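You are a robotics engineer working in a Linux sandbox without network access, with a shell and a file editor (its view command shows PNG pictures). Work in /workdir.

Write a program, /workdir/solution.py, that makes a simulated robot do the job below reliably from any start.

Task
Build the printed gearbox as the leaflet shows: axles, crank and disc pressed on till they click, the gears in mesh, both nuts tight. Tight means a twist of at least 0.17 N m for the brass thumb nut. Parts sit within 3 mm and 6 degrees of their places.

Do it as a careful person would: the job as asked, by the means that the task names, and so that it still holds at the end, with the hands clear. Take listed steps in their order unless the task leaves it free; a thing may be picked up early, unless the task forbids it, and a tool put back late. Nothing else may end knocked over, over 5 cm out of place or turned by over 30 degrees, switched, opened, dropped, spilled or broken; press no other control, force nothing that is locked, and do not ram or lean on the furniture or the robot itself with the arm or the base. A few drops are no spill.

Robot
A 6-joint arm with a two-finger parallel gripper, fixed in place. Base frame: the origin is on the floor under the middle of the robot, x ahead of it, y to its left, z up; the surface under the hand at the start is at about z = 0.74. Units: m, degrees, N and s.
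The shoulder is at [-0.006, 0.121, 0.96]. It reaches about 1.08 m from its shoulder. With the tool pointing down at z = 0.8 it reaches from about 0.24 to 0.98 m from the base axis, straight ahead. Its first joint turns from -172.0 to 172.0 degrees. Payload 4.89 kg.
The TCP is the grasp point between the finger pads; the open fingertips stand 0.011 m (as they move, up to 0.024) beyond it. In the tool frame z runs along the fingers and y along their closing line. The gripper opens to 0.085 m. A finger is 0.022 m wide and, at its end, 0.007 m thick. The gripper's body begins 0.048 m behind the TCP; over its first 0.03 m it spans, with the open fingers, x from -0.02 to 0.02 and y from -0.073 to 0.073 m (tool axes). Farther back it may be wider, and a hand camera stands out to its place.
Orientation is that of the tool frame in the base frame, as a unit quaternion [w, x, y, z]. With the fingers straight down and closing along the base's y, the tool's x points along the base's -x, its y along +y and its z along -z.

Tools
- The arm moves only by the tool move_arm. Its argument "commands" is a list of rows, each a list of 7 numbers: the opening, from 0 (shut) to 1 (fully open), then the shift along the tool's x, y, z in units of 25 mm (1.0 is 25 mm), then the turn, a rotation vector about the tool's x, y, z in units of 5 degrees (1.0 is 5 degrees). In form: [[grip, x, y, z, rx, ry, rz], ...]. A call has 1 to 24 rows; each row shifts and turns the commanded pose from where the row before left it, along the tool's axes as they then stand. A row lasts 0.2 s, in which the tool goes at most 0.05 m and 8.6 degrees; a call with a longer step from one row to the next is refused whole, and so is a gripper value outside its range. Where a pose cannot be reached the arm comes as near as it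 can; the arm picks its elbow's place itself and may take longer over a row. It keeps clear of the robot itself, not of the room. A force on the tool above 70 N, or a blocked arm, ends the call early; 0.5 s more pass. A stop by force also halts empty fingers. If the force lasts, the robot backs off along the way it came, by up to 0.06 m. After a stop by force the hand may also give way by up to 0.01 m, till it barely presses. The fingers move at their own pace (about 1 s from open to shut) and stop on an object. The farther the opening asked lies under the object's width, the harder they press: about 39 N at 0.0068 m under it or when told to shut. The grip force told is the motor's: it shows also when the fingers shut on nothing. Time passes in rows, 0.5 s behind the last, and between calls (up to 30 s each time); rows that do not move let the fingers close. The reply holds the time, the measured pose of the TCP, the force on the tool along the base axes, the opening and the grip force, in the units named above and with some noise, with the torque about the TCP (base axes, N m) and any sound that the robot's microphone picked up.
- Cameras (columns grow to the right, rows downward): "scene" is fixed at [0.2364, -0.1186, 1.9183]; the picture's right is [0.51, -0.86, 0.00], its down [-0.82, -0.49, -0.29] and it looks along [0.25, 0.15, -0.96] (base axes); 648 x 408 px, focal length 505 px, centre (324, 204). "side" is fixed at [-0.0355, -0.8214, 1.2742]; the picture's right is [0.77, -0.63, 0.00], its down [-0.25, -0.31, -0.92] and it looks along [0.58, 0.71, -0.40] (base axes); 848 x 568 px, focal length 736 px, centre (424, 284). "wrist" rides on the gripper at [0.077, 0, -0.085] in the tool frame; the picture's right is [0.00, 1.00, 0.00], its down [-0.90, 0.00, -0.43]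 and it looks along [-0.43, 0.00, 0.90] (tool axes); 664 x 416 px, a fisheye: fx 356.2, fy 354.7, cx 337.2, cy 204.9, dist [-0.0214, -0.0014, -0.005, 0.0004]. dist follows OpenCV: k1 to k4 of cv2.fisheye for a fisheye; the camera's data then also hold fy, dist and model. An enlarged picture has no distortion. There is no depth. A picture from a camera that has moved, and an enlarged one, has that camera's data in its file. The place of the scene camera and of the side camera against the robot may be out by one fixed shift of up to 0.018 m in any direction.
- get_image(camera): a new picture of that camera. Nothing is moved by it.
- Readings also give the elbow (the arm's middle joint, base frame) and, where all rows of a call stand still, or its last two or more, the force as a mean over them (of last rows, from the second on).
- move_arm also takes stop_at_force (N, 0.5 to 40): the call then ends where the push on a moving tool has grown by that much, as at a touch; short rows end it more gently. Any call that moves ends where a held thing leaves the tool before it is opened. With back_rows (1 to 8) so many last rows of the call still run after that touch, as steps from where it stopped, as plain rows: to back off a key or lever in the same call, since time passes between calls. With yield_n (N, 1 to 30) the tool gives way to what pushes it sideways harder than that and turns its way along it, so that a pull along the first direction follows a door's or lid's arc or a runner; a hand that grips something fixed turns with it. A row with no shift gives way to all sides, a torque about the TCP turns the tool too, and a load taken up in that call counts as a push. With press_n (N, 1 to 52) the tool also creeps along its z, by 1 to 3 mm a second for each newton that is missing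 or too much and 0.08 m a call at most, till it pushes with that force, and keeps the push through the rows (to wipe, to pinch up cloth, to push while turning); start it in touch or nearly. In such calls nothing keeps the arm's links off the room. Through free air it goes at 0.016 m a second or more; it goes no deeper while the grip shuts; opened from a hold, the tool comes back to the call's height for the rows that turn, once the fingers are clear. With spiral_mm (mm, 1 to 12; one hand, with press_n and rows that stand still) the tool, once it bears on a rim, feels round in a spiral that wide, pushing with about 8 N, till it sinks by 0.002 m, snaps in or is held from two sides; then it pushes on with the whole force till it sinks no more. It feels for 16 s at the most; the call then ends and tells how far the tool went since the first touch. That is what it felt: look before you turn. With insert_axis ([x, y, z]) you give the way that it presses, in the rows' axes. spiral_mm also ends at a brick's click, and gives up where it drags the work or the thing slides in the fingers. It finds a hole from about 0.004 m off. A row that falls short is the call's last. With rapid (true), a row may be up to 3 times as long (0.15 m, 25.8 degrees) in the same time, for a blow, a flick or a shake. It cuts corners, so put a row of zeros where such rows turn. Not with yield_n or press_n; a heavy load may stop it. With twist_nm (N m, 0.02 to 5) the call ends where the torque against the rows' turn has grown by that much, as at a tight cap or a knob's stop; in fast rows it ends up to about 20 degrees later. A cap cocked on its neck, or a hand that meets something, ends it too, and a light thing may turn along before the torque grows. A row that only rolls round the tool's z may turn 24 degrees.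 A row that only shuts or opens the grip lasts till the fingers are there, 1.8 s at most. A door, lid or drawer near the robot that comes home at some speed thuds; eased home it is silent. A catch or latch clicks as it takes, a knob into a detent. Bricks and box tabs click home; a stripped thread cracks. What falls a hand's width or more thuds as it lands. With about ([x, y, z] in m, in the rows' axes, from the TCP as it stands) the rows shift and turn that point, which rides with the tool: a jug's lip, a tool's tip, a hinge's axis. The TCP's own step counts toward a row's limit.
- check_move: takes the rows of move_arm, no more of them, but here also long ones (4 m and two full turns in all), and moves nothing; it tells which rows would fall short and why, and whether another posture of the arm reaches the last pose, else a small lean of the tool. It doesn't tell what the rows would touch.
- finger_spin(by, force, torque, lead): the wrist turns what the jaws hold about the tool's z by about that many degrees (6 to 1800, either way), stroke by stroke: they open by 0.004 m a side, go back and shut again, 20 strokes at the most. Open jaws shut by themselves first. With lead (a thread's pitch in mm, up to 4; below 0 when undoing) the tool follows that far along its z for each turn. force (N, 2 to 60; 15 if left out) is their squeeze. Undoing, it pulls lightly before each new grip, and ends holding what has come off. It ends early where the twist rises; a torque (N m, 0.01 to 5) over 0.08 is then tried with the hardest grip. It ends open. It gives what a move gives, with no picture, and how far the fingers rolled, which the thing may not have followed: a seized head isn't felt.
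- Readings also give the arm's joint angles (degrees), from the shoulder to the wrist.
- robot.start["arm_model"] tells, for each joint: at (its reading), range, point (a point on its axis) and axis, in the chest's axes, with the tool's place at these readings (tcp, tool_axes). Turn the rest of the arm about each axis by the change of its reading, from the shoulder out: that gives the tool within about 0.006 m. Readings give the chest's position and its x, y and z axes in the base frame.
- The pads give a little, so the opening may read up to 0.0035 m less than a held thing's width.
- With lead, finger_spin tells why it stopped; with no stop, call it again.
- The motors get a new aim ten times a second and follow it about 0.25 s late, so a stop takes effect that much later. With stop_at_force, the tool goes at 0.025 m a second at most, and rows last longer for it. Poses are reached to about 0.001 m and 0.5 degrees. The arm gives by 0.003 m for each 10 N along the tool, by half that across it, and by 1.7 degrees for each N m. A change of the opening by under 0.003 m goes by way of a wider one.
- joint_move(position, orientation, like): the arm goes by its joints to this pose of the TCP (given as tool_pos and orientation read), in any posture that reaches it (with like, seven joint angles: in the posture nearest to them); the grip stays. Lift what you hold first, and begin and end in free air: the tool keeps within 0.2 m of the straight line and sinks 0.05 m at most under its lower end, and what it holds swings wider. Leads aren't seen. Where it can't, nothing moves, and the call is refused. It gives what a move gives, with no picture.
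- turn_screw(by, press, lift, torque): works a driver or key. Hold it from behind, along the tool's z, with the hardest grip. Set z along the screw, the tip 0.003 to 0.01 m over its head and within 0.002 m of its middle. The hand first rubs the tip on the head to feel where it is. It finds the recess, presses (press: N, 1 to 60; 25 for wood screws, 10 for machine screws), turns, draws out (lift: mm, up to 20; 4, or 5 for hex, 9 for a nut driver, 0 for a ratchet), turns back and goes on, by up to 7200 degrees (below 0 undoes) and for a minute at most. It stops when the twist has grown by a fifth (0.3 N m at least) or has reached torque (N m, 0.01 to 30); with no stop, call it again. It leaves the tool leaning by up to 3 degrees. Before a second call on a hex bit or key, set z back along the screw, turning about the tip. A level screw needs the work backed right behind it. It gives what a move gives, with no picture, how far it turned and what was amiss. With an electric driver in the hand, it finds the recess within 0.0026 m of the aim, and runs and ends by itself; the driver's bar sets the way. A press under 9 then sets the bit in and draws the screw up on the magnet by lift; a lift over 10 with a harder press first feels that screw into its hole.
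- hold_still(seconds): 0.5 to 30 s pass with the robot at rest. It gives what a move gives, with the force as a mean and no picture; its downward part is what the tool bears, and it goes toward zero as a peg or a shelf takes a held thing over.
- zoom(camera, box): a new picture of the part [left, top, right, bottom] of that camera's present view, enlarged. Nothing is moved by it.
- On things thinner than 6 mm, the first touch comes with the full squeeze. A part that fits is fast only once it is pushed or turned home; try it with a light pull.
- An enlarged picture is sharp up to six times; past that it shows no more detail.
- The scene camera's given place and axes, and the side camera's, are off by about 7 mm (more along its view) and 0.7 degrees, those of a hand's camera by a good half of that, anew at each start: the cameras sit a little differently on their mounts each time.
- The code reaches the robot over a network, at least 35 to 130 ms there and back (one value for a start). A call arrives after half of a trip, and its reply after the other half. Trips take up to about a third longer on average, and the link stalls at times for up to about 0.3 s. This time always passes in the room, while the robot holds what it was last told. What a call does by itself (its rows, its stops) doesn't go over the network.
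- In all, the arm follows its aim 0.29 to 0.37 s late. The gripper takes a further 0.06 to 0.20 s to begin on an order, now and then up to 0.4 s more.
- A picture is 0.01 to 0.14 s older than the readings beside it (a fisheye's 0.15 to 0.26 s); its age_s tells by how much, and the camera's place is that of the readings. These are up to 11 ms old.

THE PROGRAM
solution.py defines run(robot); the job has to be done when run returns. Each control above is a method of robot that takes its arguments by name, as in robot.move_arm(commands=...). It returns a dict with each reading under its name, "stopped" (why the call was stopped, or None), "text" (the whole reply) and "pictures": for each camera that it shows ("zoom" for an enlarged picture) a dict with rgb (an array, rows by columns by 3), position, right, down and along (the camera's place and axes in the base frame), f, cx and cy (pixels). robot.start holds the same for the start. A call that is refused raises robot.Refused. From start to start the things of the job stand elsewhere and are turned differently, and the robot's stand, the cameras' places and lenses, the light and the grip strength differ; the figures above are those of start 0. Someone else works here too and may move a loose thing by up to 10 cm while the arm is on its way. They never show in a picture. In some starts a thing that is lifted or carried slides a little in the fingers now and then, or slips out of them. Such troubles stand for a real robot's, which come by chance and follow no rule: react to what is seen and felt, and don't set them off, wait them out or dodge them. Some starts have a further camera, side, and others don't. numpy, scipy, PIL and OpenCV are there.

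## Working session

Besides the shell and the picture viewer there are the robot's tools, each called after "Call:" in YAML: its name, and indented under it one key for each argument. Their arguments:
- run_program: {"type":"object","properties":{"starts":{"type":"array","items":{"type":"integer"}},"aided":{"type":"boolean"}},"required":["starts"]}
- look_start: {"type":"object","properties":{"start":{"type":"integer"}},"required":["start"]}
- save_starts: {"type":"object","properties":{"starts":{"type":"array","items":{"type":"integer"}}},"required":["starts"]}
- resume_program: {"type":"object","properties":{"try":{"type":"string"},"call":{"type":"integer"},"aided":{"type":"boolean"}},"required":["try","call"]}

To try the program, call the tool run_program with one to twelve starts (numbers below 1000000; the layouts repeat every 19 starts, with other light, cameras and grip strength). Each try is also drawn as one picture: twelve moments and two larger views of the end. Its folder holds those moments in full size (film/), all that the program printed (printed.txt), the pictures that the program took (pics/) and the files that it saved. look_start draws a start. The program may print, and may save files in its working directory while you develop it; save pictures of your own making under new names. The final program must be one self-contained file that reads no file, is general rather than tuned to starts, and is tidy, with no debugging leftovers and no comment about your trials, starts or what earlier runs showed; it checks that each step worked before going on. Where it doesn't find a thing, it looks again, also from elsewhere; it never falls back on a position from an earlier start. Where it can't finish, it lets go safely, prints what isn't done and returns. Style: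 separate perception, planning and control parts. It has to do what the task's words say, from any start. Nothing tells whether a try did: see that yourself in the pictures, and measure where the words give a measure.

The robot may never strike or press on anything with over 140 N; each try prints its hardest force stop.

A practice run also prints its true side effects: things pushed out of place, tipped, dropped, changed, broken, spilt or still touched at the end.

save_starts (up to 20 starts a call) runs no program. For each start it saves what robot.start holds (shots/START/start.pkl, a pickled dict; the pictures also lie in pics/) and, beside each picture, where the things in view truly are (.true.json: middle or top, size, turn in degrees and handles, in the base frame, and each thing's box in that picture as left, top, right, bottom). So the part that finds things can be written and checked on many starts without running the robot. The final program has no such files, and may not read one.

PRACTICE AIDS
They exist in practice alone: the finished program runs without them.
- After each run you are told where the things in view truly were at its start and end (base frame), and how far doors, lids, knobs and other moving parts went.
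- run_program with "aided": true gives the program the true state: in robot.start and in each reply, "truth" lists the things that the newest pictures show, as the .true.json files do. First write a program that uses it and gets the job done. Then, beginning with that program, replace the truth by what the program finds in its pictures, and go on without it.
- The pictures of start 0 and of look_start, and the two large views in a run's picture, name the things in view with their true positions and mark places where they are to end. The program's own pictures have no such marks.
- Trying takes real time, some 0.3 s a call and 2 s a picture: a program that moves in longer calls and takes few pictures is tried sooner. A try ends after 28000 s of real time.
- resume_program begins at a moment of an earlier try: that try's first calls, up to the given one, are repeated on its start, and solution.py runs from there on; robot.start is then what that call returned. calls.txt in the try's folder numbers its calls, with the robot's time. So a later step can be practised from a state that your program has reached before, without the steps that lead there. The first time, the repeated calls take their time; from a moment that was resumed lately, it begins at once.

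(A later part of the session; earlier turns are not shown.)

```bash
cd /workdir && ls && wc -l src/* && diff <(cat final_a.py) solution.py && echo same
```

```text
axcases.pkl
axd.py
cal005.pkl
cal010.pkl
cfg.py
dev.py
e1.py
e2.py
e3.py
e4.py
e5.py
e6.py
ed.py
endv.py
final_a.py
fix010.pkl
fp.py
lib0.py
mk.py
mkx.py
mont.py
new.txt
old
p1.py
p10.py
p2.py
p3.py
p4.py
p5.py
p6.py
p7.py
p8.py
p9.py
pics
pv.py
rp.py
runs
shots
show.py
solution.py
src
src_014
src_016
src_018
src_019
src_020
src_021
start0
sv.py
t1.py
t10.py
t11.py
t12.py
t13.py
t14.py
t15.py
t16.py
t2.py
t20.py
t21.py
t22.py
t23.py
t24.py
t25.py
t26.py
t27.py
t3.py
t30.py
t31.py
t32.py
t33.py
t34.py
t35.py
t4.py
t40.py
t41.py
t42.py
t43.py
t44.py
t45.py
t46.py
t47.py
t5.py
t50.py
t51.py
t52.py
t53.py
t54.py
t55.py
t56.py
t57.py
t58.py
t59.py
t6.py
t60.py
t61.py
t62.py
t63.py
t64.py
t65.py
t66.py
t67.py
t68.py
t69.py
t7.py
t70.py
t71.py
t72.py
t73.py
t74.py
t75.py
t76.py
t77.py
t78.py
t79.py
t8.py
t80.py
t81.py
t82.py
t83.py
t84.py
t85.py
t86.py
t87.py
t88.py
t9.py
t90.py
t91.py
t92.py
t93.py
t94.py
t95.py
t96.py
t97.py
t98.py
t99.py
tail_dev.py
tail_drop.py
tail_drop2.py
tail_drop3.py
tr.sh
trace.txt
v
vis0.py
x1.py
x1run.py
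x2run.py
x3run.py
x4run.py
x5run.py
    24 src/a_head.py
   278 src/b_geom.py
    89 src/b_models.py
   285 src/c_view.py
   441 src/d_find.py
   163 src/e_arm.py
   295 src/e_plan.py
   132 src/f_ctl.py
   173 src/g_scout.py
   374 src/h_build.py
  2254 total
same
```

```bash
cd /workdir && cat src/g_scout.py
```

```text
SURVEY = [(-0.36, 0.67), (-0.12, 0.67), (0.12, 0.67), (0.02, 0.26), (-0.12, 0.26), (-0.36, 0.26),
          (-0.36, -0.15), (-0.12, -0.15), (0.12, -0.15)]
#              aside, distance, turn, pitch, roll, bearing
CALIBRATION = [(0, 0.27, 0, -15, 0, 25), (0, 0.27, 0, 30, 0, 20), (0, 0.2, 0, 0, 0, 15), (0.12, 0.33, 0, 0, 0, 15),
               (-0.12, 0.33, 0, 0, 0, 15), (0, 0.27, 80, 15, 20, 15), (0, 0.22, 140, 0, 0, 15),
               (0, 0.27, -80, 15, -20, 15), (0, 0.36, -130, 10, 0, 15)]


class Scout:
    """Takes the hand about the bench, and keeps up with what stands where."""

    def __init__(self, arm):
        self.arm = arm
        self.bench = Bench(self.glimpse())
        self.planner = Planner(arm.kinematics, self.bench)

    def glimpse(self):
        """The bench's frame from any camera; the arm swings aside till one of them shows it."""
        arm, pictures = self.arm, self.arm.robot.start["pictures"]
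        for swing in (0, -45, 45, -90, 90, None):
            for picture in pictures.values():
                pose = find_bench(View(picture), TABLE)
                if pose is not None:
                    return pose
            if swing is not None:
                arm.move(frame(direction(swing) * 0.5 + UP * (TABLE + 0.42), axes=hand_axes(swing)), still=2)
                pictures = {name: arm.robot.get_image(camera=name)["pictures"][name] for name in pictures}
        raise Impasse("no camera shows the bridge bar")

    def outward(self, point):
        return heading(point - self.arm.kinematics.origin)

    def travel(self, goals, space=None):
        """Goes to the first of the goals that the arm can get to by a clear way, and tells whether there was one."""
        arm, space = self.arm, space or self.planner.space()
        for goal in islice(goals, 10):
            route = space.route(arm.aim, goal, arm.gap, arm.held)
            if route is not None and not arm.follow(route, still=2):
                raise Mishap("the hand was stopped on its way")
            if route is not None and length(arm.pose[:3, 3] - goal[:3, 3]) < 8 * MM:
                return True
        return False

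    def masked(self, view, *things):
        """The view behind some things and the part in the hand."""
        return view.behind([*things, self.arm.load] if self.arm.held else things)

    def scan(self, wishes, distance, bearing, *doubtful):
        """Whole pictures of some points, each from about a given side."""
        space = self.planner.space(*doubtful)
        return [self.masked(self.arm.view()) for target, yaw in wishes
                if self.travel(space.viewpoints(target, distance, yaw, bearing), space)]

    def survey(self, *doubtful, turn=0):
        bench = self.bench.pose
        return self.scan([(apply(bench, (x, y, 0)), heading(bench[:3, 0]) + turn) for x, y in SURVEY], 0.37, 15, *doubtful)

    def scan_around(self, point, turns=(0, 70, -70), distance=0.33, bearing=15):
        return self.scan([(point, self.outward(point) + turn) for turn in turns], distance, bearing)

    def explore(self):
        """Finds the fixtures, the base, the error of the camera's mount and the parts."""
        bench = self.bench
        for turn in (0, 40, -40):
            doubtful = [bench.leaflet.at(shifted(bench.leaflet.pose, bench.pose[:3, :3] @ (-0.02, y, 0))) for y in (-0.11, 0.09)]
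            with suppress(Mishap):
                views = self.survey(*doubtful, turn=turn)
                bench.find_fixtures(views)
                if self.calibrate(find_base(views, bench)):
                    break
        else:
            raise Impasse("the base was not found")
        for view in views:
            view.remount(self.arm.mount)
        bench.find_fixtures(views)
        for fit in sorted(bench.resting_parts(views), key=lambda fit: 0.15 * bool(fit.tip) - fit.match):
            if bench.missing[fit.model]:
                bench.loose.append(fit)
        if bench.missing:
            with suppress(Mishap):
                self.seek(bench.base.position)

    def calibrate(self, base):
        """Finds the camera's mount from pictures of the base, and tells whether they agree."""
        bench, deck, views = self.bench, base.position + UP * DECK * MM, []
        space, yaw = Space(self.arm.kinematics, bench.table + 0.075, [bench.leaflet]), self.outward(deck)
        for aside, distance, turn, *lean in CALIBRATION:
            pose = space.lookout(deck + direction(yaw + 90) * aside, distance, yaw + turn, *lean)
            if space.free(pose) and self.travel([pose], space):
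                views.append(self.arm.view(deck, 0.13))
        if len(views) < 4:
            return False
        mount, base = calibrate(views, base)
        if base.match > 0.6:
            self.arm.mount, bench.base, bench.pose[2, 3] = mount, base, base.position[2]
        return base.match > 0.6

    def seek(self, near):
        """Looks for the missing parts around a point, then closer and from more sides, then all over the bench."""
        bench, spot = self.bench, self.bench.support(near)
        for look in (lambda: self.scan_around(spot), lambda: self.scan_around(spot, (-135, -45, 45, 135), 0.25, 35),
                     self.survey, lambda: self.survey(turn=60), lambda: self.survey(turn=-60)):
            views = look()
            bench.drop_absent(views)
            for find in (lambda: bench.resting_parts(views) + bench.landed_axles(views, spot), lambda: bench.stray_parts(views)):
                for fit in sorted(find(), key=lambda fit: 0.3 * length(fit.middle - spot) - fit.match)[:4]:
                    part = self.examine(fit) if bench.missing[fit.model] else None
                    bench.loose += bench.new_among([part] if part else [])
                if not bench.missing:
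                    return

    def close_up(self, part, turn):
        """An enlarged picture of a part with nothing before it, if there is a place from which to take one."""
        space = self.planner.space(part, without=part)
        others = [thing for thing in space.things if thing is not part]
        if not self.travel(space.viewpoints(part.middle, 0.2, self.outward(part.middle) + turn, 20, others), space):
            return []
        view = self.arm.view(part.middle, max(part.model.radius, part.model.height / 2) + 0.025)
        return [view.behind(thing for thing in others if thing.distance(part.middle)[0] < 0.15)]

    def examine(self, part):
        """A part as it looks from close by, or None if it does not show there."""
        views, fit = [], Thing(part.model, part.pose)
        for turn in (0, 70, -70):
            views += self.close_up(part, turn)
            if views and self.bench.bears(part):
                tips = {part.tip} if part.model is AXLE else {part.tip, 0}
                fit = max((fit_part(views, part.model, tip, part.footing) for tip in tips), key=lambda fit: fit.match)
                if fit.match < 0.15:
                    return None
                if fit.match > 0.65 and (len(views) > 1 or not fit.tip):
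                    return fit
        if len(views) > 1:
            other = self.bench.fit_anyhow(views, part.model, part.middle, part)
            fit = other if other.match > fit.match + 0.07 else fit
        return fit if fit.match > LIKELY else None

    def revisit(self, part):
        """A loose part as it is now, or None if it has gone; a neighbour that has gone is looked for at once."""
        bench, fit = self.bench, self.examine(part)
        bench.loose.remove(part)
        if fit is None:
            return None
        gone = bench.drop_absent([self.arm.view().behind([fit])])
        bench.loose.append(fit)
        if gone:
            self.seek(gone[0])
        return fit if fit in bench.loose else None

    def seek_base(self):
        bench = self.bench
        base = find_base(self.scan_around(bench.base.position), bench)
        bench.base = base.at(frame(np.r_[base.position[:2], bench.table], bench.base.yaw + wrap(base.yaw - bench.base.yaw, 180)))

    def on_pin(self, step):
        """The part of a step on its pin: plainly in its place, or at one height from two sides. None if it is not there."""
        bench, place, earlier = self.bench, apply(self.bench.base.pose, step.place), []
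        for turn in (None, 90, -90):
            if turn is not None:
                self.travel(self.planner.space().viewpoints(place, 0.22, bench.base.yaw + turn, 30))
            view = self.arm.view(place, 0.09)
            bench.follow_base(view.behind([Thing(step.model, bench.base.pose @ frame(step.place))]))
            fit = fit_on_pin(view.behind(bench.fixed), step.model, bench.base, step.place, step.travel)
            if fit.match > 0.55 and fit.position[2] < place[2] + SEATED:
                return fit
            for other in earlier:
                worse, better = sorted((fit, other), key=lambda fit: fit.match)
                if worse.match > 0.33 and better.match > LIKELY and abs(fit.position[2] - other.position[2]) < 3 * MM:
                    return better
            earlier.append(fit)
        return None
```

```bash
cd /workdir && cat src/h_build.py
```

```text
class Builder:
    """Fetches the parts and fits them, checking each one before the next."""

    def __init__(self, arm, scout):
        self.arm, self.scout, self.bench, self.planner = arm, scout, scout.bench, scout.planner
        self.slid = 0.0         # how far the part in the hand was seen to slide in the fingers
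        self.tries = 0          # how often it was brought to its place with this grip
        self.brought = False    # whether the part of this step has gone towards its pin since it was last taken
        self.last_seen = self.bench.base.position

    # ---------------------------------------------------------------- taking a part

    def choose(self, step):
        """A grip on a loose part for the step; None if a part had first to be brought into the open."""
        bench, awkward = self.bench, []
        if bench.missing[step.model]:
            self.scout.seek(self.last_seen)
        parts = [part for part in bench.loose if part.model is step.model]
        if not parts:
            raise Impasse(f"no {step.model.name} was found")
        for part in sorted(parts, key=self.planner.urgency):
            self.last_seen, part = part.middle, self.scout.revisit(part) if part in bench.loose else None
            if part is None:
                raise Mishap("it is no longer where it was")
            grip = self.planner.grip(part, step)
            if grip is not None:
                return grip
            awkward.append(part)
        if not any(map(self.move_aside, awkward)):
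            raise Mishap("it cannot be gripped where it lies")
        return None

    def move_aside(self, part):
        """Brings a part that cannot be gripped into the open; tells whether there was a way to."""
        if self.planner.remoteness(part.middle):
            return self.drag(part) or self.shove(part)
        return self.shove(part) or self.drag(part)

    def shove(self, part):
        """Pushes a part aside with the shut fingertips; tells whether there was a way to."""
        arm, plan = self.arm, self.planner.shoving(part)
        if plan is None:
            return False
        start, way, idle = plan
        self.planner.failed.append(start)
        arm.set_fingers(0, still=2)
        if not self.scout.travel([shifted(start, UP * 0.015)]):
            return False
        if arm.move(start, step=3 * MM, stop_at_force=4):
            arm.follow([shifted(start, way * share) for share in np.linspace(0, 1, 20)], stop_at_force=6)
            run = length(arm.pose[:3, 3] - start[:3, 3])
            part.pose = shifted(part.pose, way * max(0.0, run - idle) / length(way))
            arm.follow([shifted(start, way * share) for share in np.linspace(run / length(way), 0, 10)])
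        self.rise(self.bench.table + DECK * MM + HOVER)
        return True

    def drag(self, part):
        """Bears lightly on a part with the shut fingertips and draws it aside; tells whether there was a way to."""
        arm, plan = self.arm, self.planner.dragging(part)
        if plan is None:
            return False
        pose, way = plan
        arm.set_fingers(0, still=2)
        if not self.scout.travel([shifted(pose, UP * 0.015)]):
            return False
        arm.move(shifted(pose, -UP * 3 * MM), step=2 * MM, stop_at_force=3)
        arm.shift(way, step=4 * MM, press_n=3, **self.downward())
        part.pose = shifted(part.pose, (arm.pose[:3, 3] - pose[:3, 3]) * [1, 1, 0])
        self.rise(part.cloud[:, 2].max() + 0.02)
        return True

    def grasp(self, grip):
        """Comes down on a part, shuts the fingers, and sees how it sits in them."""
        arm, bench, part = self.arm, self.bench, grip.part
        radius, rise = max(part.model.radius, 0.03) + 0.01, part.cloud[:, 2].max() + 8 * MM - lowest(grip.pose, grip.width)
        self.planner.failed.append(grip.pose)
        arm.set_fingers(grip.opening)
        if not self.scout.travel([shifted(grip.pose, UP * rise)]):
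            raise Mishap("there is no way to it")
        seen = refit([arm.view(part.middle, radius).behind(bench.fixed)], part)
        if seen.match < min(0.3, part.match / 2):
            raise Mishap("it is no longer where it was")
        if not arm.move(shifted(grip.pose, seen.middle - part.middle), step=5 * MM, stop_at_force=8):
            raise Mishap("the fingers met something")
        arm.set_fingers(0, still=2)
        if arm.gap < 2 * MM and part.match < SURE:
            bench.mistaken.append(part)
            bench.forget(part)
        if abs(arm.gap + 0.5 * MM - grip.width) > 3 * MM:
            raise Mishap("the fingers did not shut on it as they should")
        self.planner.failed.pop()
        closing = arm.pose[:3, 1]
        across = (arm.pose[:3, 3] - seen.position) @ closing - (grip.pose[:3, 3] - part.position) @ grip.pose[:3, 1]
        view = arm.view(part.middle, radius).behind(bench.fixed)
        held = fit_in_hand(view, seen.at(shifted(seen.pose, closing * across)), arm.pose, direction(heading(closing) + 90), 3 * MM)
        arm.held, arm.width, self.slid, self.tries = held.at(inverse(arm.pose) @ held.pose), grip.width, 0.0, 0
        bench.forget(part)

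    def look_at_hold(self, view):
        """Sees whether the part has slid or swung in the fingers."""
        arm = self.arm
        load = fit_in_hand(view, arm.load, arm.pose, arm.pose[:3, 2], 12 * MM)
        if load.match < 0.5:
            load = fit_in_hand(view, arm.load, arm.pose, arm.pose[:3, 2], 12 * MM, apply(arm.pose, UP * 12 * MM))
        self.slid += length(load.middle - arm.load.middle)
        arm.held = load.at(inverse(arm.pose) @ load.pose)

    def rise(self, level):
        """Takes the hand and its load up above a level; an empty hand opens wide if there is room."""
        arm = self.arm
        for _ in range(2):
            bottom = min(lowest(arm.aim, arm.gap), arm.load.cloud[:, 2].min() if arm.held else np.inf)
            if arm.move(arm.kinematics.drawn_in(shifted(arm.aim, UP * max(0.0, level - bottom))), step=15 * MM):
                break
        if not arm.held and self.planner.space().room(arm.aim, WIDEST) > 3 * MM:
            arm.set_fingers(WIDEST, still=2)

    def let_go(self, clear_of):
        self.arm.held = None
        self.arm.set_fingers(min(self.arm.gap + 10 * MM, WIDEST), still=2)
        self.rise(clear_of)

    def park(self):
        """Sets the part in the hand down on a free spot."""
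        arm, self.brought = self.arm, False
        for height in (0.03, 0.02):
            pose = self.planner.parking(arm.held, arm.width, self.last_seen)
            if pose is None:
                raise Mishap("there is no place to set it down")
            if not self.scout.travel([shifted(pose, UP * height)]):
                self.planner.failed.append(pose)
                raise Mishap("there is no way to where it was to be set down")
            self.look_at_hold(arm.view(arm.load.middle, 0.06))
        arm.move(shifted(pose, -UP * (MM + self.slid)), step=2 * MM, stop_at_force=4)
        load = arm.load
        tip = 90 if load.model is AXLE else 0 if tilt(load.pose) < 70 else load.tip
        part = resting(load.model, tip, heading(load.pose[:3, 2]) if tip else load.yaw, self.bench.support(load.footing))
        self.last_seen = part.middle
        self.bench.loose.append(part)
        self.let_go(load.cloud[:, 2].max() + 0.02)

    def fetch(self, step):
        """Takes a part for the step, setting it down and taking it anew where the first grip will not do."""
        arm, self.brought = self.arm, False
        for _ in range(6):
            grip = self.choose(step)
            if grip is not None:
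                self.grasp(grip)
                arm.move(arm.kinematics.drawn_in(shifted(arm.aim, UP * 0.03)), step=10 * MM)
                if grip.direct:
                    return
                self.park()
        raise Mishap("it could not be taken upright")

    # ---------------------------------------------------------------- fitting it

    def misplacement(self, part, step):
        """How far a part is from the place of a step, along the axes of the base."""
        return apply(inverse(self.bench.base.pose), part.position) - step.place

    def height(self, step):
        return self.misplacement(self.arm.load, step)[2]

    def offset(self, step):
        return length(self.misplacement(self.arm.load, step)[:2])

    def downward(self):
        """What tells a pressing call which way is down."""
        down = -self.arm.aim[2, :3]
        return {} if down[2] > 0.9995 else {"insert_axis": down.tolist()}

    def sight(self, step):
        """Sees the part and the base anew, and tells how far the part is out of line."""
        view = self.arm.view(self.arm.load.position, 0.07)
        self.look_at_hold(view)
        if not self.bench.follow_base(self.scout.masked(view)):
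            self.scout.seek_base()
            return np.inf
        return self.offset(step) + tilt(self.arm.load.pose) * MM / 2

    def sink(self, step, over, stride, aside=0.0):
        """Brings the part down to so far over where it enters."""
        seated = self.planner.seated(self.arm.held, step, heading(self.arm.aim[:3, 1]) - 90)
        self.arm.move(shifted(seated, UP * (step.travel + over + self.slid) + aside), step=stride)

    def line_up(self, step):
        """Brings the part just over its pin or hole, as the pictures show the two."""
        arm, self.tries = self.arm, self.tries + 1
        self.brought, arm.clicked = True, False
        for _ in range(3):
            seated = self.planner.seating(arm.held, arm.width, step, slack=2)
            if seated is None or not self.scout.travel([shifted(seated, UP * (HOVER - step.seat * MM))]):
                self.park()
                raise Mishap("there is no way to its place with this grip")
            if self.sight(step) < 3 * MM:
                break
        else:
            raise Mishap("it could not be lined up")
        if step.model is AXLE:
            self.sink(step, 12 * MM, 15 * MM)
            if self.sight(step) == np.inf:
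                raise Mishap("the base was not where it had been")
        for _ in range(3):
            self.sink(step, 7 * MM, 3 * MM)
            self.sink(step, 3.5 * MM, 2 * MM)
            if self.offset(step) < 0.8 * MM:
                break

    def lower(self, step):
        """Slides the part down its pin till it bears; teeth are turned into mesh, and a part that catches is eased on."""
        arm, caught = self.arm, np.inf
        pecks = [direction(turn) * MM for turn in range(0, 720, 144)] + [np.zeros(3)] if step.model is AXLE else []
        for _ in range(6 + len(pecks)):
            arm.shift(-UP * (self.height(step) + 4 * MM + self.slid), step=2.5 * MM, stop_at_force=9 if step.clicks else 6)
            height = self.height(step)
            if height < (step.loose + 3.5) * MM or step.clicks and arm.clicked:
                return
            if step.model in DRIVEN_BY and height < 13 * MM:
                wiggle = 0.7 * TOOTH * np.sin(np.linspace(0, 2 * np.pi, 20))
                arm.follow([turned(arm.aim, UP * turn, arm.load.position) for turn in wiggle], press_n=2, **self.downward())
            elif pecks and height > 10 * MM:
                self.sink(step, 3 * MM, 2 * MM, aside=pecks.pop())
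            elif height < caught - 5 * MM:
                caught = height
                timed_out = arm.follow([], still=2, press_n=5 if step.model is NUT else 8, spiral_mm=3, **self.downward())
                if timed_out and self.height(step) > caught - 6 * MM:
                    break
            else:
                break
        if self.height(step) > step.travel - 10 * MM:
            raise Mishap(f"it stuck {self.height(step) / MM:.0f} mm above its place")

    def fasten(self, step):
        """Presses or screws the part home if it needs that, and takes the hand off it."""
        arm = self.arm
        if step.clicks:
            arm.follow([], still=4, press_n=0.5 * arm.squeeze, **self.downward())
        arm.shift(UP * max(0.0, arm.force[2] - 1) * GIVE)
        if step.model is NUT:
            self.tighten(step)
        self.let_go(self.bench.table + (DECK + max(step.seat + step.model.height / MM, 68) + 25) * MM)
        if step.clicks and not arm.clicked:
            raise Mishap("it did not click")

    def tighten(self, step):
        """Runs the nut down its stud till it resists a twist well over the one asked for."""
        arm, torque = self.arm, float(np.clip(0.0095 * self.arm.squeeze, 0.2, 0.25))
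        underside = arm.load.position[2] - max(0.0, self.height(step) - step.loose * MM)
        too_high, arm.held = lowest(arm.pose, arm.width) - underside - 2 * MM, None
        if abs(too_high) > 1.5 * MM:
            arm.set_fingers(arm.width + 8 * MM, still=2)
            arm.shift(-UP * too_high, step=2 * MM)
        for _ in range(6):
            arm.spin(by=1800, lead=1.0, torque=torque)
            arm.set_fingers(0, still=2)
            if abs(arm.gap - arm.width) > 3 * MM:
                raise Mishap("it is no longer between the fingers")
            arm.move(turned(arm.aim, -UP * 16, arm.aim[:3, 3]), twist_nm=0.2)
            if "torque" in (arm.reply["stopped"] or ""):
                return
        raise Mishap("it did not come tight")

    def push_home(self, part):
        """Presses on a part with the shut fingertips, harder and harder till it clicks."""
        arm = self.arm
        face = apply(part.pose, UP * max(solid.high for solid in part.model.solids if solid.distance(np.zeros(2)) < 0))
        arm.set_fingers(0, still=2)
        if not self.scout.travel(self.planner.pushing(face, 0.03), self.planner.space(part)):
            raise Mishap("there is no way to press on it")
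        arm.clicked = False
        arm.shift(-UP * 0.035, step=3 * MM, stop_at_force=5)
        for force in (12, 20, 30):
            if not arm.clicked:
                arm.follow([], still=6, press_n=force)
        self.rise(face[2] + 0.05)

    def secure_axles(self):
        """Presses the axles that can be got at home again, if something was heard to come loose."""
        if self.arm.popped:
            self.arm.popped = False
            for axle in (part for part in self.bench.assembly if part.model is AXLE):
                with suppress(Mishap):
                    self.push_home(axle)

    def fit(self, step):
        """Takes a part to its place and fastens it there."""
        if self.arm.held and self.tries >= 2:
            self.park()
        if not self.arm.held:
            self.fetch(step)
        self.line_up(step)
        self.lower(step)
        self.fasten(step)

    def mend(self, step, part):
        """Goes on with a part that is on its pin, but no longer in the hand."""
        if step.clicks:
            self.push_home(part)
        elif self.misplacement(part, step)[2] > SEATED or step.model is NUT:
            grip = self.planner.grip(part, step)
            if grip is None:
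                raise Mishap("it cannot be gripped on its pin")
            self.grasp(grip)
            self.lower(step)
            self.fasten(step)

    def inspect(self, step):
        """Checks by a picture that the part is in its place, and enters it as fitted."""
        part = self.scout.on_pin(step)
        if part is None:
            raise Mishap("it does not show in its place")
        if self.misplacement(part, step)[2] > SEATED:
            raise Mishap(f"it sits {self.misplacement(part, step)[2] / MM:.0f} mm too high")
        self.bench.fitted.append(Thing(step.model, frame(step.place, part.yaw - self.bench.base.yaw)))

    def withdraw(self):
        """After a mishap: takes the hand up out of the work, with the part if it still has it."""
        arm, level = self.arm, self.bench.table + DECK * MM + HOVER
        if arm.lost_at is not None:
            self.last_seen, arm.lost_at = arm.lost_at, None
        elif self.brought:
            self.last_seen = arm.pose[:3, 3]
        if arm.held or arm.opening > 0:
            self.rise(level)
        else:
            self.let_go(level)

    def carry_out(self, step):
        """Does a step, mending what goes amiss."""
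        self.brought = False
        for attempt in range(16):
            try:
                if attempt:
                    self.withdraw()
                part = self.scout.on_pin(step) if self.brought and not self.arm.held else None
                if part is None:
                    self.fit(step)
                else:
                    self.mend(step, part)
                self.inspect(step)
                return self.secure_axles()
            except Mishap as mishap:
                print(f"{step}: {mishap}")
        raise Impasse(f"{step} could not be fitted")

    def finish(self):
        """Leaves the hand empty, open and well above the work."""
        with suppress(Mishap):
            self.withdraw()
            if self.arm.held:
                self.park()
        with suppress(Mishap):
            if self.arm.held:
                self.arm.shift(-UP * (self.arm.load.footing[2] - self.bench.table), step=4 * MM, stop_at_force=4)
        self.let_go(self.bench.table + 0.2)


def run(robot):
    arm, left = Arm(robot), list(STEPS)
    try:
        scout = Scout(arm)
        scout.explore()
        builder = Builder(arm, scout)
        try:
            while left:
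                builder.carry_out(left[0])
                del left[0]
        finally:
            builder.finish()
    except (Mishap, Impasse, robot.Refused) as trouble:
        print(f"Stopped: {trouble}")
    print("Not done: " + ", ".join(map(str, left)) if left else "The gearbox is built.")
```

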